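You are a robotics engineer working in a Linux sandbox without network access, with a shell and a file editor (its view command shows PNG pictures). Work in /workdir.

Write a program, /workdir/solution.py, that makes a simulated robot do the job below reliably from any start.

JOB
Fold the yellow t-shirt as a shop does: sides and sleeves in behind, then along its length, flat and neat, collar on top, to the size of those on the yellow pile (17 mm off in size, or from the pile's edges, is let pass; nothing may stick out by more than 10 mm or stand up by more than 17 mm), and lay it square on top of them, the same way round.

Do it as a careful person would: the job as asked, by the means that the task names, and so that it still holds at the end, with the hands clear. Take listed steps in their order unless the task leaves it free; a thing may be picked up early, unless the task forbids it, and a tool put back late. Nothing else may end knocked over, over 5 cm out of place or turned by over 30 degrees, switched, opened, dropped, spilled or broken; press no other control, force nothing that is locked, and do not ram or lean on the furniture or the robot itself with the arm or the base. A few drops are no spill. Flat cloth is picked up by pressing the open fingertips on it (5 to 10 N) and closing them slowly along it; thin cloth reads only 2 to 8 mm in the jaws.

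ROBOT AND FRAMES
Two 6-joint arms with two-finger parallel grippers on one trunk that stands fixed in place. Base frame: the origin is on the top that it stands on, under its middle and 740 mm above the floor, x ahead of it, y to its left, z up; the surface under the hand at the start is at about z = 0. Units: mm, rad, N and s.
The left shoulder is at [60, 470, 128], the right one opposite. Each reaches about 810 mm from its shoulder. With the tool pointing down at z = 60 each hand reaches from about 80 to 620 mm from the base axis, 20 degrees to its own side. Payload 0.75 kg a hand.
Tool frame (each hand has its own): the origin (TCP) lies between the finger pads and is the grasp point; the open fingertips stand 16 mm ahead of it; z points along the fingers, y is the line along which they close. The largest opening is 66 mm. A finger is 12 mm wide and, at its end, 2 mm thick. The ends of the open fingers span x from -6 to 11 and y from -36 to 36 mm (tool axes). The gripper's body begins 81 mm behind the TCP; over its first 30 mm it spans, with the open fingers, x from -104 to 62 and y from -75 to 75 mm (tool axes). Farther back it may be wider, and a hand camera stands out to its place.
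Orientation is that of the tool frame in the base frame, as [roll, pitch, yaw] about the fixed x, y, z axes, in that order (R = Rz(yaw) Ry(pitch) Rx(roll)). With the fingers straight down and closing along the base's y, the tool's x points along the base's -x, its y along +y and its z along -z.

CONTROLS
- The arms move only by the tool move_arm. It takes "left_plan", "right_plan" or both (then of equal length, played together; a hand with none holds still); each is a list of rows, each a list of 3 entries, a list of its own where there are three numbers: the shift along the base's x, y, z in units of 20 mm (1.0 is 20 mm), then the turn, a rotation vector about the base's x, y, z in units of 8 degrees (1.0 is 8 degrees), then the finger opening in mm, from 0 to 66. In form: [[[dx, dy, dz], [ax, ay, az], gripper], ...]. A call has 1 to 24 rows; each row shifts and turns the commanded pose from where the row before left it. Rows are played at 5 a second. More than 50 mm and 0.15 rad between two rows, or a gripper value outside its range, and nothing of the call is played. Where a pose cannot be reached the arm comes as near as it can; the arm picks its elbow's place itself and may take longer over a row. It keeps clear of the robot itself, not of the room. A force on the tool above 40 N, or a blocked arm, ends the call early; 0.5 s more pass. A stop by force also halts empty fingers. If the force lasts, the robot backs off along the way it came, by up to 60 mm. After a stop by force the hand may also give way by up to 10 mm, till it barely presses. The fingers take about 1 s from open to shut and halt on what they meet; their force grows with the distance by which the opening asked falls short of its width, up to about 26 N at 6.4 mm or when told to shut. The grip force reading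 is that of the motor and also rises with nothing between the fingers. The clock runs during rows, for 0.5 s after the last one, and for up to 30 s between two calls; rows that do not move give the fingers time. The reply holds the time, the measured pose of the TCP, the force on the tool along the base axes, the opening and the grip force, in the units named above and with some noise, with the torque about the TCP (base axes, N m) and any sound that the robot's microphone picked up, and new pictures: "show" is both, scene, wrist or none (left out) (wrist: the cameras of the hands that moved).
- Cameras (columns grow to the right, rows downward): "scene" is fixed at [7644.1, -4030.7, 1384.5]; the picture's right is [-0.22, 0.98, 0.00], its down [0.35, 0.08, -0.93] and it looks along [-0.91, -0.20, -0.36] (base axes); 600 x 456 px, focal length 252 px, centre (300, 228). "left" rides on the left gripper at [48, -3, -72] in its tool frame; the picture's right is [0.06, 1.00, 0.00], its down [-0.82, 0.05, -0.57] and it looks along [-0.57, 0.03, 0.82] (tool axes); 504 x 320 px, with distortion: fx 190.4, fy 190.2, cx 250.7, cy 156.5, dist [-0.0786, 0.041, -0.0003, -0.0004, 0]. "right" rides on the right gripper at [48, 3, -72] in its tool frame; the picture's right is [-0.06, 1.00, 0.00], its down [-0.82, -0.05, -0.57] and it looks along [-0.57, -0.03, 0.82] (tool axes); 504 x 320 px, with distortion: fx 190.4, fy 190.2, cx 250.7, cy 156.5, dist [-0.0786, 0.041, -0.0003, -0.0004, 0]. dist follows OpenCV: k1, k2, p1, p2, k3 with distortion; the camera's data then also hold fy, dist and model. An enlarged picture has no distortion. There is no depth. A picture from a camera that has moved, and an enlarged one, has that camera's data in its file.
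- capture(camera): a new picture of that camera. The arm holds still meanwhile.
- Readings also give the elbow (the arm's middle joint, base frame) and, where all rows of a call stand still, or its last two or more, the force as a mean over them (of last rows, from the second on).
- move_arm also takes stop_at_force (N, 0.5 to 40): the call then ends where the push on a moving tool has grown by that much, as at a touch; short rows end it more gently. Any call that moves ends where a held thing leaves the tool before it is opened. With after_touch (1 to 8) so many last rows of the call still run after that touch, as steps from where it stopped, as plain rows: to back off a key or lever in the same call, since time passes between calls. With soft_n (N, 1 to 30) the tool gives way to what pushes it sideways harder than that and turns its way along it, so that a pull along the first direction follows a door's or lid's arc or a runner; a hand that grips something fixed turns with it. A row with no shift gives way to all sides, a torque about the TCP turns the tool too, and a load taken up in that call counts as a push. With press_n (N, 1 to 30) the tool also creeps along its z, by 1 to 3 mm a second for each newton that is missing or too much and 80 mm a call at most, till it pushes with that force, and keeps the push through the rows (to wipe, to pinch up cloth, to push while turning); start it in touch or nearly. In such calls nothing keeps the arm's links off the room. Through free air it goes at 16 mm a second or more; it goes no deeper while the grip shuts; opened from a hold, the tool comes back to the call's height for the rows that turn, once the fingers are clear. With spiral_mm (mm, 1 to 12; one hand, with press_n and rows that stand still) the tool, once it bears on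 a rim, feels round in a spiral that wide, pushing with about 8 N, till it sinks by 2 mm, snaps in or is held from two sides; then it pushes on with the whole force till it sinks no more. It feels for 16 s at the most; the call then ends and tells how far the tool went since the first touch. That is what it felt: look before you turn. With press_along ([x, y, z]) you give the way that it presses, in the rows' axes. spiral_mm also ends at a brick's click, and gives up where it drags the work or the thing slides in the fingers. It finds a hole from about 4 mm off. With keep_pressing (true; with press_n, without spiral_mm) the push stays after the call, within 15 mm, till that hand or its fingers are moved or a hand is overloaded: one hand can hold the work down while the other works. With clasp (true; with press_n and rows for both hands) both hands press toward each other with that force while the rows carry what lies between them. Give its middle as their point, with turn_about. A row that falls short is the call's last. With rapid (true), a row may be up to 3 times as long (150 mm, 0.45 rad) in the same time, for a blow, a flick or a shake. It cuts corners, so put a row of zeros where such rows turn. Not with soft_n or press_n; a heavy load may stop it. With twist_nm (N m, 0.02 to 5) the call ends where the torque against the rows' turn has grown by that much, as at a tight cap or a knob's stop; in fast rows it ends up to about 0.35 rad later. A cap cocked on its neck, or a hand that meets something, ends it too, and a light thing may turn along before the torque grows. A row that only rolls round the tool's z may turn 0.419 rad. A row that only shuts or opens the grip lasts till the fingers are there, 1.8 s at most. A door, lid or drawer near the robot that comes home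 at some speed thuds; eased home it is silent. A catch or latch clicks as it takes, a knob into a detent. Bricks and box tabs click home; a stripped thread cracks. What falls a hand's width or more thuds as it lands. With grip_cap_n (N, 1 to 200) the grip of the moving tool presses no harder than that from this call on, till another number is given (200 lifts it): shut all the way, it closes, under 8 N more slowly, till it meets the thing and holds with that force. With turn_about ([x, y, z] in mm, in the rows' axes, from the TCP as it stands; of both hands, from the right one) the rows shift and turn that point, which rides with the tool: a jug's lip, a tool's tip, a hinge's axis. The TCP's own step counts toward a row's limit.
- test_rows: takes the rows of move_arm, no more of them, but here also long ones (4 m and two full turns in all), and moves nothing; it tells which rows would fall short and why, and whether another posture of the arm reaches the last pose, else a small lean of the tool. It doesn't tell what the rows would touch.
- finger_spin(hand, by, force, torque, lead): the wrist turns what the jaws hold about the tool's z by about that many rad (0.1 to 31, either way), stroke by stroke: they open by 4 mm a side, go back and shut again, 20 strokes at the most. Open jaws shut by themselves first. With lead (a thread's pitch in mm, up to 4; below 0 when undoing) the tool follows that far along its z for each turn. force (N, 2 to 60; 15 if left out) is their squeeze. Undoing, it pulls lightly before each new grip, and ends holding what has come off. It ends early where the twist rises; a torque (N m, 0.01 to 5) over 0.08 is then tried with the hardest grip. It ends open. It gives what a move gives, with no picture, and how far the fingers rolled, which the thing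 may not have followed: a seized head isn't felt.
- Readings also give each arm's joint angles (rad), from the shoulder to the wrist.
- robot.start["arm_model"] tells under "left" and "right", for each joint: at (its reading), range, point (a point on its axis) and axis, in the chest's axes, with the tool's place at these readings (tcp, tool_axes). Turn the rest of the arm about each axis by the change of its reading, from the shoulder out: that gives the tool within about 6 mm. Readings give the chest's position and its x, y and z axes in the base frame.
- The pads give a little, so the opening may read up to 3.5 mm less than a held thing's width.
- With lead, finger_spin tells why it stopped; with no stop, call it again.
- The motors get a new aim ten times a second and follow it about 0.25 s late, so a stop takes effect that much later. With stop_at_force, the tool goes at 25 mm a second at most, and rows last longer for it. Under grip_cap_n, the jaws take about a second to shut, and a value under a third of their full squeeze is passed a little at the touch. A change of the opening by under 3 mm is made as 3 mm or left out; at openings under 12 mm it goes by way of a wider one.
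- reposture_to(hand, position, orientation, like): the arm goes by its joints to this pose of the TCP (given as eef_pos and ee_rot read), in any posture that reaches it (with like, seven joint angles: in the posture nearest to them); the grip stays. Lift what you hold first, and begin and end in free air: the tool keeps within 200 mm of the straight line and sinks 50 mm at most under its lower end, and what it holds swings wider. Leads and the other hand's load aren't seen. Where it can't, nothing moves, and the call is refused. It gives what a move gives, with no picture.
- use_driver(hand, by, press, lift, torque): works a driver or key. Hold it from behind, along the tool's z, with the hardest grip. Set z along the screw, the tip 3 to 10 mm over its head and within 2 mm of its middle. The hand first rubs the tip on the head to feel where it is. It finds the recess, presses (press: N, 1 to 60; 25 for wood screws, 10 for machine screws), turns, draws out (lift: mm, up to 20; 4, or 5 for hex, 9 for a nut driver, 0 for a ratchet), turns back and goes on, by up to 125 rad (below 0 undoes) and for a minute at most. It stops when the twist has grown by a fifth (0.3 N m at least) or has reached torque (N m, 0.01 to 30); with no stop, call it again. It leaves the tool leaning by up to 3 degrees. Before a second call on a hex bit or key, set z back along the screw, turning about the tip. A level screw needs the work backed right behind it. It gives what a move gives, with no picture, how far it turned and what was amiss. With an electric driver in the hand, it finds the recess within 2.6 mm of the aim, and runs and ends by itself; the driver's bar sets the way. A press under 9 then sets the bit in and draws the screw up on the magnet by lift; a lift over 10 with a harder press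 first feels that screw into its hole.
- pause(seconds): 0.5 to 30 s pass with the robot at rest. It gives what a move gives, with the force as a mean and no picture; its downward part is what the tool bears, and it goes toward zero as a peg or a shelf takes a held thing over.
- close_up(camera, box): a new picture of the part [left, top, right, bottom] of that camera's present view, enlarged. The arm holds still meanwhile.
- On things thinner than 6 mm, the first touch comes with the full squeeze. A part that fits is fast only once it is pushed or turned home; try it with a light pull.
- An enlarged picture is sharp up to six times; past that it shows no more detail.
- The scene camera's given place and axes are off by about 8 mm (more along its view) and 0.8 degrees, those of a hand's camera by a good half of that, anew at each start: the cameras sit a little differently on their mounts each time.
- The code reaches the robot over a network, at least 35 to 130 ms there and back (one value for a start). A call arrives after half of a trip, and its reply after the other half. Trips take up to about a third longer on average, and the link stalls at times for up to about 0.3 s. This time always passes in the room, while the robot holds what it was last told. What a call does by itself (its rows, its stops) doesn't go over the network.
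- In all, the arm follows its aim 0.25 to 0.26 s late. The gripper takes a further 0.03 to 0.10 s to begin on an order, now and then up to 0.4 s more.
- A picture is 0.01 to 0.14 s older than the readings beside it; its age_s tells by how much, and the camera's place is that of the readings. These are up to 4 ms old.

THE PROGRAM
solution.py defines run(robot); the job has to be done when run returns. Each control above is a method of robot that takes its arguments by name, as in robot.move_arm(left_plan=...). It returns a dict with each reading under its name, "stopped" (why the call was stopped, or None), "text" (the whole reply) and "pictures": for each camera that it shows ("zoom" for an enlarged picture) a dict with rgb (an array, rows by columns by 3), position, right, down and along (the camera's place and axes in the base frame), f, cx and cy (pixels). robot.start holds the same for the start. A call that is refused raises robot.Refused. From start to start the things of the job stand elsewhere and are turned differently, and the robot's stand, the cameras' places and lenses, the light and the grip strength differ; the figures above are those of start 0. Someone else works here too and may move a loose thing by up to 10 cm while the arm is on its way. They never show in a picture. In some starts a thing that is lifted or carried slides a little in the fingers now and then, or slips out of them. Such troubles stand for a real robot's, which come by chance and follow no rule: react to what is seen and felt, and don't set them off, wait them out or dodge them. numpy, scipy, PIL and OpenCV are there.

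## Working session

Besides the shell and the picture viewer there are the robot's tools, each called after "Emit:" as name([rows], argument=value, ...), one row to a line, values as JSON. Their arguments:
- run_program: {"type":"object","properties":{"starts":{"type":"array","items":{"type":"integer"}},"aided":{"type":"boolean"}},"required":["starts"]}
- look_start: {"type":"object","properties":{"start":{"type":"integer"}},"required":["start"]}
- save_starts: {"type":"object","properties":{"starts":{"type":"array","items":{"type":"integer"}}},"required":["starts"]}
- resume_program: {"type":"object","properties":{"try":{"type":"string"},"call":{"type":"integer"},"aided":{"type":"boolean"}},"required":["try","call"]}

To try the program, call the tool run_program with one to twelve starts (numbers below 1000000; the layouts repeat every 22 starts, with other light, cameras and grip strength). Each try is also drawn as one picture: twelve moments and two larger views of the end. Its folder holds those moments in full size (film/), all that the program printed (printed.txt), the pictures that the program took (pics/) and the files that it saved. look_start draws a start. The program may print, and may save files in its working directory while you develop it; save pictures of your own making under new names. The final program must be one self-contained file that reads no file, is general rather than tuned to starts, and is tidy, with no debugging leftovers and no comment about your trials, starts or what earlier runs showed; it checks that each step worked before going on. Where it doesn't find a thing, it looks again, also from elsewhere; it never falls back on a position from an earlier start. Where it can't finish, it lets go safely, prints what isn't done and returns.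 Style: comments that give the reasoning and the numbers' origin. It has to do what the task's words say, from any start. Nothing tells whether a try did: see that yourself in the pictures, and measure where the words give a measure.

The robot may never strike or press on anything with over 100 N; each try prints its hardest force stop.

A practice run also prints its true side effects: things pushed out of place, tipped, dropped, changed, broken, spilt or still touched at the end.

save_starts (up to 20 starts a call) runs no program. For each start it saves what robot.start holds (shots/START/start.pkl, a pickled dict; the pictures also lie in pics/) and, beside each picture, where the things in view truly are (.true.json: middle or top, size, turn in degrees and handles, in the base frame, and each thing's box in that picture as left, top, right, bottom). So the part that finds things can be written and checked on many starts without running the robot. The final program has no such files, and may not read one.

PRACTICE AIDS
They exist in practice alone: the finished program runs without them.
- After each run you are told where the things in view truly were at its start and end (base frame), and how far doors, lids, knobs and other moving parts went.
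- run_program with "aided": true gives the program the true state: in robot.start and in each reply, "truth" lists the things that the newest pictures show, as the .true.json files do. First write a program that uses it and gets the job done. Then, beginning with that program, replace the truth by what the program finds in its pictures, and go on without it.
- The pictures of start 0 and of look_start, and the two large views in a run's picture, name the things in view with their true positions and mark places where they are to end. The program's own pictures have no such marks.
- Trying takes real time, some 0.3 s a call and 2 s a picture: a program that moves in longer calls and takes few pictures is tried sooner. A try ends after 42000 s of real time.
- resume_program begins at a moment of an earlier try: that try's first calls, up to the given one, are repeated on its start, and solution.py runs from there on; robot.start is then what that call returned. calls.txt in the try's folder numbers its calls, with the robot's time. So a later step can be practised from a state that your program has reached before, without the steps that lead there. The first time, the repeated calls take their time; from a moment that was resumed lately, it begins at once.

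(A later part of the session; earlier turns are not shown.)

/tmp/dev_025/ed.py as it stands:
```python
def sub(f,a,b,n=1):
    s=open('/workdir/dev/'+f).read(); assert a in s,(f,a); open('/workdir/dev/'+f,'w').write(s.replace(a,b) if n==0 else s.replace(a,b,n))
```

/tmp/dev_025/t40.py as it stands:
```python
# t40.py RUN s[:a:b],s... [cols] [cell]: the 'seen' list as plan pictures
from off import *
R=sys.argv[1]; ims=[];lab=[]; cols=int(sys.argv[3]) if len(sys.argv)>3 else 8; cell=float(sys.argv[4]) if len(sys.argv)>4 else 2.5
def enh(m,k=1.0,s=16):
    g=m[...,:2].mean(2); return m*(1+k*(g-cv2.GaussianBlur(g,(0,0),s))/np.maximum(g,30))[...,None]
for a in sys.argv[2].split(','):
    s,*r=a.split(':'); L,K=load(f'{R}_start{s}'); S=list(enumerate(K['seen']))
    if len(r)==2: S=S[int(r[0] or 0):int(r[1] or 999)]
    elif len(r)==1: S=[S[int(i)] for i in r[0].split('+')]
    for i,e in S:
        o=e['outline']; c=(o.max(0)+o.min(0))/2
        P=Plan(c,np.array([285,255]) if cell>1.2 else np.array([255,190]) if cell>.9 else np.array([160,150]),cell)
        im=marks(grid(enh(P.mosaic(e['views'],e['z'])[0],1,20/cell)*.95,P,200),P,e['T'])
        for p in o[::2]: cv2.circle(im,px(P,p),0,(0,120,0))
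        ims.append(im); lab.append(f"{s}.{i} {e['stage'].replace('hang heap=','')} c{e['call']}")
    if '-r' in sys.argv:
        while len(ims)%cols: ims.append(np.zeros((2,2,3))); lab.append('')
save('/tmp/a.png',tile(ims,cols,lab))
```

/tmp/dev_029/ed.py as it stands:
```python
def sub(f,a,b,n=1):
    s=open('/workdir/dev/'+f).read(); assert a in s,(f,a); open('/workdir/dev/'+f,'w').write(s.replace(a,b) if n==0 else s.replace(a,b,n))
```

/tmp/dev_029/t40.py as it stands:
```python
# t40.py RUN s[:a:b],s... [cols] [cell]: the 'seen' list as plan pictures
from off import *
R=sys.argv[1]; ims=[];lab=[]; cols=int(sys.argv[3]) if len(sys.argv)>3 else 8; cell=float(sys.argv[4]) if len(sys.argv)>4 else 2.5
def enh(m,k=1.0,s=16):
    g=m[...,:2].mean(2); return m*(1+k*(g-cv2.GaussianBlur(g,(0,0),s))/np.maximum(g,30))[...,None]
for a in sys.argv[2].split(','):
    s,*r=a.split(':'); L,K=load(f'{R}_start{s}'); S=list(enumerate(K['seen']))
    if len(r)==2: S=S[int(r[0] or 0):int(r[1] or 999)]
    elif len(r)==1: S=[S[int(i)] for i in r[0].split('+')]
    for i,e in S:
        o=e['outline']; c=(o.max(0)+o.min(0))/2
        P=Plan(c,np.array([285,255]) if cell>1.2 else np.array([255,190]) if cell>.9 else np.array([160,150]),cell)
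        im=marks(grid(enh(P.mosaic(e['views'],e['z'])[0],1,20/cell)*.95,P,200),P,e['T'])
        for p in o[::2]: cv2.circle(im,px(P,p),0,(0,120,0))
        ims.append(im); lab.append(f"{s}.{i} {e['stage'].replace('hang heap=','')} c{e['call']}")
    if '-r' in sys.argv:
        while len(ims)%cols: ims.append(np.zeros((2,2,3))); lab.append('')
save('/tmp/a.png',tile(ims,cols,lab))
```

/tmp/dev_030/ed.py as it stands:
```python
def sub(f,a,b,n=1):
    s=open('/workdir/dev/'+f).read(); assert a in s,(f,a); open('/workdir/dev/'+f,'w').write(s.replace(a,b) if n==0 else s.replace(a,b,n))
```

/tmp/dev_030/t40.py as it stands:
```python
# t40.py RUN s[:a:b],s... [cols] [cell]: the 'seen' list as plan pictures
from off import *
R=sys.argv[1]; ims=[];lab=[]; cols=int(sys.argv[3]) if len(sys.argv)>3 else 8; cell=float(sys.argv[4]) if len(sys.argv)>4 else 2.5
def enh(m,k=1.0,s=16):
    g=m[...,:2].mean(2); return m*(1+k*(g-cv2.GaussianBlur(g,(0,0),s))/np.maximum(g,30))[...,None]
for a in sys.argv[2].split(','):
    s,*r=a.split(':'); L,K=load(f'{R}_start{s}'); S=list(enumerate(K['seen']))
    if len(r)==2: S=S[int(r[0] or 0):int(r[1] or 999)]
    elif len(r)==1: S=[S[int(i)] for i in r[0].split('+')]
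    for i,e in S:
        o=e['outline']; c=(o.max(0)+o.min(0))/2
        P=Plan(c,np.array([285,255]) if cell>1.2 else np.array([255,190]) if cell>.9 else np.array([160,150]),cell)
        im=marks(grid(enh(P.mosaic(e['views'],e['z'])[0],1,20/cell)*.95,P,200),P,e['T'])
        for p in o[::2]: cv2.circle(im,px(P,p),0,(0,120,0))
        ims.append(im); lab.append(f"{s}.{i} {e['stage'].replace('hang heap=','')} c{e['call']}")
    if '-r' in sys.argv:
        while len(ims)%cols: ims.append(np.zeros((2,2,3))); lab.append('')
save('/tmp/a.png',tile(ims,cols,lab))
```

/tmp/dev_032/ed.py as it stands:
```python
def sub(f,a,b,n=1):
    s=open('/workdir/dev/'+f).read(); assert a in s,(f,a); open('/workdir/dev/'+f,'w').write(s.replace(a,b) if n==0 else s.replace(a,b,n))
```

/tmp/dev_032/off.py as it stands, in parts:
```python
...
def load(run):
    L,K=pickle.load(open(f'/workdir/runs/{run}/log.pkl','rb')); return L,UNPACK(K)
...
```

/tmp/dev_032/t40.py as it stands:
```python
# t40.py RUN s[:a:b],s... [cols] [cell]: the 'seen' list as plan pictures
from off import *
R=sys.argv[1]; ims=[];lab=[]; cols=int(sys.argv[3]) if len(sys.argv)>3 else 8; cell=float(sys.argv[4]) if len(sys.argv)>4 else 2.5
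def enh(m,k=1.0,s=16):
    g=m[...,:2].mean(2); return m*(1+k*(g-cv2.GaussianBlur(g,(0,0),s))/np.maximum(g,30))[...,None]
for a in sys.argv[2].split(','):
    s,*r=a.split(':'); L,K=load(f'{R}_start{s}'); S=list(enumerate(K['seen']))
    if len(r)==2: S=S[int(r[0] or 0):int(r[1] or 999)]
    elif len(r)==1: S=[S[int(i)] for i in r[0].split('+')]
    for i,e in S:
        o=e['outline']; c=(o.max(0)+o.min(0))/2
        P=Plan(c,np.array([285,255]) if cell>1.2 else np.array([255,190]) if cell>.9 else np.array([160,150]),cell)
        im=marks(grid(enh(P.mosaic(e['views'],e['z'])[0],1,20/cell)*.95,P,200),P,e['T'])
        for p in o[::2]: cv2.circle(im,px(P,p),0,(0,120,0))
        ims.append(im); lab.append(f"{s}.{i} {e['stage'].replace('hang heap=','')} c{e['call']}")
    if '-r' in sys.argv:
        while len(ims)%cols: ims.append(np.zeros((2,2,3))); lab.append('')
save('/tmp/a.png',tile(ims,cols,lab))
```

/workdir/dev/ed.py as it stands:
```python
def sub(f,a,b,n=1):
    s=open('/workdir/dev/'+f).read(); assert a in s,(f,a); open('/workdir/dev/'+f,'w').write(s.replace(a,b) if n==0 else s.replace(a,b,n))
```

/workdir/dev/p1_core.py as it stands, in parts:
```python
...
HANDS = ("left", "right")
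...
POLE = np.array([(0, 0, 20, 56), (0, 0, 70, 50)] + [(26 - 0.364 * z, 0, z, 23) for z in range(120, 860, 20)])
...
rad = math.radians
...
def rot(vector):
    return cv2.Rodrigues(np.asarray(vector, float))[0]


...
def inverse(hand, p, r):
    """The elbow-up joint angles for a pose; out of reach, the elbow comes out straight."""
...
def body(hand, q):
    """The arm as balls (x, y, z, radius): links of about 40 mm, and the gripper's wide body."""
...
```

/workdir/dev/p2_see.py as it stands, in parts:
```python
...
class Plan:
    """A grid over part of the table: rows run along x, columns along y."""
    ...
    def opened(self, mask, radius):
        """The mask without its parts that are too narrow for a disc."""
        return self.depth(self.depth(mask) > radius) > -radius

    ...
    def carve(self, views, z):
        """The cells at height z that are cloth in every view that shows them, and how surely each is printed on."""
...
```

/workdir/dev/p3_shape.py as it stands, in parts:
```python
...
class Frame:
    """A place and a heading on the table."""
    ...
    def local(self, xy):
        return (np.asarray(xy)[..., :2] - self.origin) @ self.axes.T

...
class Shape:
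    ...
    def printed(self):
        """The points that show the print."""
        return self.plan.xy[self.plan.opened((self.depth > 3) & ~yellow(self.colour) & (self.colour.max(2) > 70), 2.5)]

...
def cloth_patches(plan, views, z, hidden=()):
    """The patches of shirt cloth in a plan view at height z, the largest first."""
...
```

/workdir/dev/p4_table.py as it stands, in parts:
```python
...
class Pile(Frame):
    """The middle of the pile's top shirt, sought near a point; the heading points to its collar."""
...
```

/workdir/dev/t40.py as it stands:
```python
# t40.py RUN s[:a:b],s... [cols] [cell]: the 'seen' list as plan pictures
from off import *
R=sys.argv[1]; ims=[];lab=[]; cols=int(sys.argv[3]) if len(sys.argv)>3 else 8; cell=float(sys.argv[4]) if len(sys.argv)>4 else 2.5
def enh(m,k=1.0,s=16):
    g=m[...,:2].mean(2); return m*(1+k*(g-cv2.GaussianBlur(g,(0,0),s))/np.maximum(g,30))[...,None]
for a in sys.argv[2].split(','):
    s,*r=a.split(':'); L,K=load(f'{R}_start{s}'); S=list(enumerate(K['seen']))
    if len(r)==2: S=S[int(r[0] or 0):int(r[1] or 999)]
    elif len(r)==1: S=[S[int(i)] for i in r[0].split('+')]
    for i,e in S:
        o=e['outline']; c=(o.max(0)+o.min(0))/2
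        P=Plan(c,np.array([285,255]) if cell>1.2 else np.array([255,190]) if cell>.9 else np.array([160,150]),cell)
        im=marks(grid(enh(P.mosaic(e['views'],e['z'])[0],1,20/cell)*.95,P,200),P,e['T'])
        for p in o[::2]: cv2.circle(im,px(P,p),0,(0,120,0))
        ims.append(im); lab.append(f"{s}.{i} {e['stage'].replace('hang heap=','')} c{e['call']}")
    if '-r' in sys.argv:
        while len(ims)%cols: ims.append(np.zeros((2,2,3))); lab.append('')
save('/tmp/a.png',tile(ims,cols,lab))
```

```bash
cd /workdir/dev; grep -h -B1 SHORT ../runs/03[23]_start*/log.txt | grep "SHORT\|TIGHT" | sed -E 's/wall=[0-9]+//; s/ Fz=[-0-9.]+//g; s/ +/ /g' | cut -c1-330; grep -c TIGHT ../runs/033*/log.txt | cut -d/ -f3- | tr '\n' ' '; python3 t40.py 033 326:-6:,328:-5:-4,328:-1: 8 1.9
```

```text
#378 t=291.9 |l n=12 [ 38.2 -159.9 122.9] e=[21. 4. 16.] w=7.3 |r n=12 [ 52.3 -280.9 120.5] e=[14. 1. 13.] w=7.6 SHORT row 11 (row 11: the arm would meet the robot's body; short by 10.0 mm and 0.017 rad)
#386 t=296.3 |l n=9 [ -40.4 -173.1 82.3] e=[ 15. -1. -111.] w=44.3 |r n=9 [ -18.3 -291.6 85.9] e=[ 7. 2. -108.] w=44.3 SHORT row 5 (row 5: the arm would meet the robot's body; short by 7.0 mm and 0.017 rad)
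#397 t=353.2 rapid |l n=4 [ 354.8 -256.8 275.3] e=[-19. 14. 55.] w=6.8 |r n=4 [ 299. -369.9 277.6] e=[-11. 12. 59.] w=7.0 SHORT row 2 (row 2: the arm is stretched; short by 12.0 mm and 0.209 rad)
TIGHT arms 26 pole 20 intrusion 0 joints -0.19
#425 t=344.2 |l n=13 [159.8 173.5 24.5] e=[ 27. 18. -131.] w=27.9 |r n=13 [142.8 75.8 27.9] e=[ 28. -1. -105.] w=27.5 SHORT row 2 (row 2: joint 6 at its end (1 is at the shoulder); short by 10.0 mm and 0.017 rad)
#461 t=385.3 |l n=13 [ 58.3 -128.8 200. ] e=[95. 49. 92.] w=7.7 |r n=13 [ 98.5 -235.4 200. ] e=[105. 47. 91.] w=6.6 SHORT row 4 (row 4: the arm would meet the robot's body; short by 5.0 mm and 0.0 rad)
#430 t=315.4 rapid |l n=7 [396.7 119.2 323.9] e=[ 2. -5. 17.] w=65.9 |r n=7 [165. -51.4 395.1] e=[31. 3. 8.] w=65.9 SHORT row 6 (row 6: joint 5 at its end (1 is at the shoulder); short by 31.0 mm and 0.07 rad)
#500 t=419.4 |l n=16 [ 61.7 -127.9 197. ] e=[71. 36. 89.] w=8.0 |r n=16 [ 107.4 -239.4 199. ] e=[99. 43. 91.] w=6.4 SHORT row 4 (row 4: the arm would meet the robot's body; short by 5.0 mm and 0.0 rad)
033_start309/log.txt:0 033_start313/log.txt:0 033_start314/log.txt:1 033_start315/log.txt:0 033_start316/log.txt:0 033_start322/log.txt:1 033_start323/log.txt:0 033_start324/log.txt:1 033_start326/log.txt:0 033_start328/log.txt:0 033_start329/log.txt:0 
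```

View /tmp/a.png

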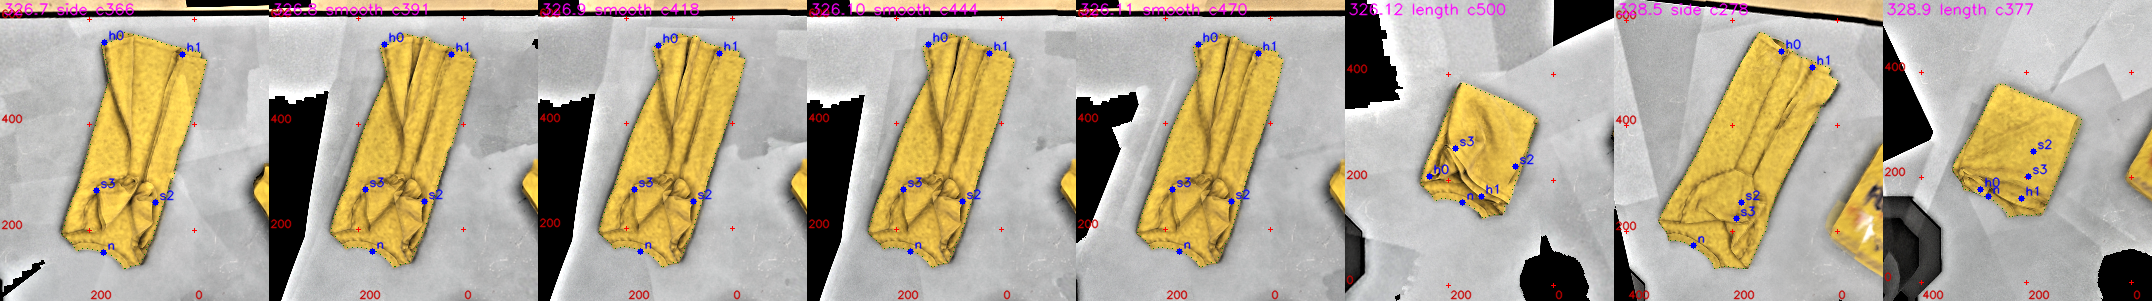

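```bash
cd /workdir/dev; python3 - <<'E'
from off import *
def near(h,q):
    B=body(h,q); D=np.linalg.norm(B[:,None,:3]-POLE[:,:3],axis=2)-B[:,3:]-POLE[:,3]; i,j=np.unravel_index(D.argmin(),D.shape); return round(D.min()),int(i),B[i,:3].round().tolist()
for run in ['032_start298','032_start301','033_start323','032_start307','033_start329','032_start300','033_start322']:
    L=pickle.load(open(f'/workdir/runs/{run}/log.pkl','rb'))[0]; prev=None; lo=[]
    for i,(c,a,r) in enumerate(L):
        if c=='move_arm' and prev is not None and 'left_plan' in a:
            short=[(k,v) for k,v in r.items() if 'out of reach' in k]
            if short and 'body' in short[0][1]:
                for h in HANDS:
                    q=inverse(h,r[h+'_eef_pos'],Rotation.from_euler('xyz',r[h+'_ee_rot']).as_matrix()); print(run,i+1,short[0][0][:6],h,near(h,q),q)
            elif not short:
                h='left';p=np.array(prev[h+'_eef_pos'],float); R=Rotation.from_euler('xyz',prev[h+'_ee_rot']).as_matrix()
                for s,t,g in a[h+'_plan']:
                    p=p+20*np.array(s); R=rot(np.array(t)*rad(8))@R; lo.append(near(h,inverse(h,p,R)))
        if 'left_eef_pos' in r: prev=r
    print(run,'ok min',sorted(lo)[:2])
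E
```

```text
032_start298 378 left h left (15, 3, [-5.0, 2.0, 318.0]) [-1.71  0.74  0.78  0.26  1.18 -0.45]
032_start298 378 left h right (229, 11, [53.0, -289.0, 148.0]) [ 2.52 -0.85  2.73 -0.86  1.31  1.05]
032_start298 386 left h left (13, 3, [6.0, -16.0, 277.0]) [-1.68  0.85  0.75 -0.22  1.11 -0.33]
032_start298 386 left h right (223, 8, [-71.0, -287.0, 224.0]) [ 2.67 -0.51  2.61 -0.71  1.24  1.24]
032_start298 ok min [(17, 3, [-1.0, 1.0, 312.0]), (18, 3, [2.0, 1.0, 308.0])]
032_start301 461 left h left (18, 3, [-24.0, 23.0, 371.0]) [-1.76  0.68  0.68  0.48  1.39 -0.68]
032_start301 461 left h right (234, 11, [106.0, -247.0, 223.0]) [ 1.12 -0.87  2.42  0.35  0.98 -0.95]
032_start301 ok min [(17, 3, [13.0, -19.0, 269.0]), (20, 3, [-21.0, 20.0, 370.0])]
033_start323 500 left h left (18, 3, [-23.0, 21.0, 369.0]) [-1.75  0.69  0.68  0.5   1.4  -0.66]
033_start323 500 left h right (233, 8, [81.0, -246.0, 342.0]) [ 1.22 -0.8   2.34  0.15  1.06 -0.76]
033_start323 ok min [(19, 3, [6.0, -9.0, 297.0]), (19, 3, [6.0, -9.0, 297.0])]
032_start307 ok min [(24, 3, [28.0, -36.0, 232.0]), (26, 3, [28.0, -34.0, 238.0])]
033_start329 ok min [(26, 3, [19.0, -5.0, 285.0]), (31, 3, [-6.0, 18.0, 360.0])]
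032_start300 ok min [(18, 3, [2.0, 2.0, 310.0]), (22, 3, [6.0, -14.0, 304.0])]
033_start322 ok min [(14, 9, [17.0, -65.0, 134.0]), (16, 9, [17.0, -65.0, 136.0])]
```

```bash
cd /workdir/dev; cat > t54.py <<'E'
from off import *
for run,keys in [(f'033_start{s}',['laid','final']) for s in (313,314,315,322,323,326,328,329)]+[('034_start314',['final']),('035_start315',['shifted1','final'])]:
    L,K=load(run); B=K if 'bare' in K else load('033'+run[3:])[1]; t=B['bare_T']; p=Pile(B['bare'],t['centre'][:2],100,62); F=Frame(t['centre'][:2],rad(t['yaw']+90))
    for k in keys:
        P=Plan(p.origin,190,1.5); solid,ink=P.carve(K[k][-3:],p.top+10); X=p.local(P.xy[P.opened(ink>.5,2.5)]); c=X.mean(0); w,v=np.linalg.eigh(np.cov(X.T)); a=math.degrees(math.atan(v[1,0]/v[0,0]))
        n=F.local(np.array(K[k+'_T']['neck'])); print(run[-3:],k[:5],len(X),c.round(),round(a,1),'neck',n.round(),(n-c).round(),'mid',F.local(np.array(K[k+'_T']['centre'])).round())
E
python3 t54.py
```

```text
313 laid 2644 [-7. 13.] 43.4 neck [116.  30.] [123.  17.] mid [-4. 22.]
313 final 3406 [-1.  9.] 10.3 neck [116.   9.] [117.   0.] mid [-7. 10.]
314 laid 3644 [-6. 19.] 20.7 neck [108.  32.] [114.  13.] mid [-10.  13.]
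314 final 2292 [ 6. 14.] 20.7 neck [109.  31.] [103.  17.] mid [-11.  12.]
315 laid 2564 [ 0. 12.] 32.2 neck [107.  34.] [107.  23.] mid [-10.  10.]
315 final 2361 [ 7. -1.] 31.2 neck [115.  20.] [108.  21.] mid [-7.  4.]
322 laid 3740 [27. 12.] 24.8 neck [124.  24.] [98. 12.] mid [21.  2.]
322 final 2981 [17. -2.] 45.2 neck [122.  23.] [105.  26.] mid [18.  1.]
323 laid 1726 [ 32. -14.] 13.8 neck [122. -24.] [ 90. -10.] mid [10. -2.]
323 final 3253 [  3. -10.] -33.4 neck [109. -30.] [106. -20.] mid [ 2. -2.]
326 laid 1396 [-12. -22.] 75.1 neck [97. -3.] [108.  19.] mid [-26.   1.]
326 final 2429 [-1. 12.] 25.5 neck [105.   4.] [106.  -8.] mid [-20.   2.]
328 laid 2479 [-1.  6.] 18.9 neck [105.   7.] [106.   1.] mid [-11.  -3.]
328 final 3690 [-15.   5.] 21.7 neck [107.   6.] [122.   1.] mid [-11.  -5.]
329 laid 3714 [-8.  2.] -5.9 neck [114.  -3.] [122.  -5.] mid [-6.  0.]
329 final 3425 [-8.  2.] 12.1 neck [115.  -7.] [123.  -9.] mid [-7. -1.]
314 final 3154 [-6. -2.] 26.4 neck [110.  10.] [115.  12.] mid [-11.   6.]
315 shift 2106 [ 6. -6.] 27.8 neck [110.   8.] [104.  15.] mid [-8.  1.]
315 final 2223 [ 8. -3.] 17.7 neck [114.   7.] [106.  10.] mid [-5.  4.]
```

```bash
cd /workdir/dev; python3 - <<'E'
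from ed import sub
sub('t54.py','solid,ink=P.carve(K[k][-3:],p.top+10); X=p.local(P.xy[P.opened(ink>.5,2.5)])','S=cloth_patches(P,K[k][-3:],p.top+10)[0]; X=p.local(S.printed())')
sub('t54.py',"print(run[-3:],k[:5],len(X),c.round(),","print(run[-3:],k[:5],len(X),c.round(),np.percentile(X,[2,98],axis=0).mean(0).round(),")
E
python3 t54.py
```

```text
313 laid 3738 [ 1. 29.] [-14.  30.] 13.0 neck [116.  30.] [116.   1.] mid [-4. 22.]
313 final 3584 [-2. 11.] [-16.  11.] 10.0 neck [116.   9.] [118.  -2.] mid [-7. 10.]
314 laid 3828 [-9. 18.] [-20.  20.] 21.9 neck [108.  32.] [116.  14.] mid [-10.  13.]
314 final 3599 [-7. 11.] [-20.  13.] 20.6 neck [109.  31.] [116.  20.] mid [-11.  12.]
315 laid 3855 [-11.   8.] [-22.  10.] 20.8 neck [107.  34.] [118.  26.] mid [-10.  10.]
315 final 3633 [-6. -4.] [-18.  -2.] 28.4 neck [115.  20.] [121.  24.] mid [-7.  4.]
322 laid 3758 [28. 13.] [14. 13.] 25.6 neck [124.  24.] [96. 11.] mid [21.  2.]
322 final 3738 [24.  7.] [9. 8.] 20.8 neck [122.  23.] [98. 17.] mid [18.  1.]
323 laid 3769 [ 21. -16.] [  8. -14.] 1.7 neck [122. -24.] [101.  -8.] mid [10. -2.]
323 final 3459 [  5. -13.] [ -5. -13.] -12.1 neck [109. -30.] [104. -16.] mid [ 2. -2.]
326 laid 2286 [-26. -19.] [-38. -17.] 72.7 neck [97. -3.] [122.  16.] mid [-26.   1.]
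326 final 2333 [-20. -15.] [-29.   1.] 64.8 neck [105.   4.] [125.  18.] mid [-20.   2.]
328 laid 3798 [-13.   7.] [-27.   8.] 17.7 neck [105.   7.] [118.   0.] mid [-11.  -3.]
328 final 3756 [-15.   6.] [-28.   7.] 19.6 neck [107.   6.] [122.   0.] mid [-11.  -5.]
329 laid 3815 [-9.  3.] [-23.   4.] -6.8 neck [114.  -3.] [123.  -6.] mid [-6.  0.]
329 final 3653 [-10.   0.] [-24.  -0.] 3.0 neck [115.  -7.] [125.  -7.] mid [-7. -1.]
314 final 3385 [-7. -4.] [-21.  -3.] 21.4 neck [110.  10.] [117.  14.] mid [-11.   6.]
315 shift 3586 [-10.  -9.] [-22.  -9.] 26.1 neck [110.   8.] [120.  18.] mid [-8.  1.]
315 final 3623 [-7. -4.] [-20.  -3.] 17.4 neck [114.   7.] [122.  11.] mid [-5.  4.]
```

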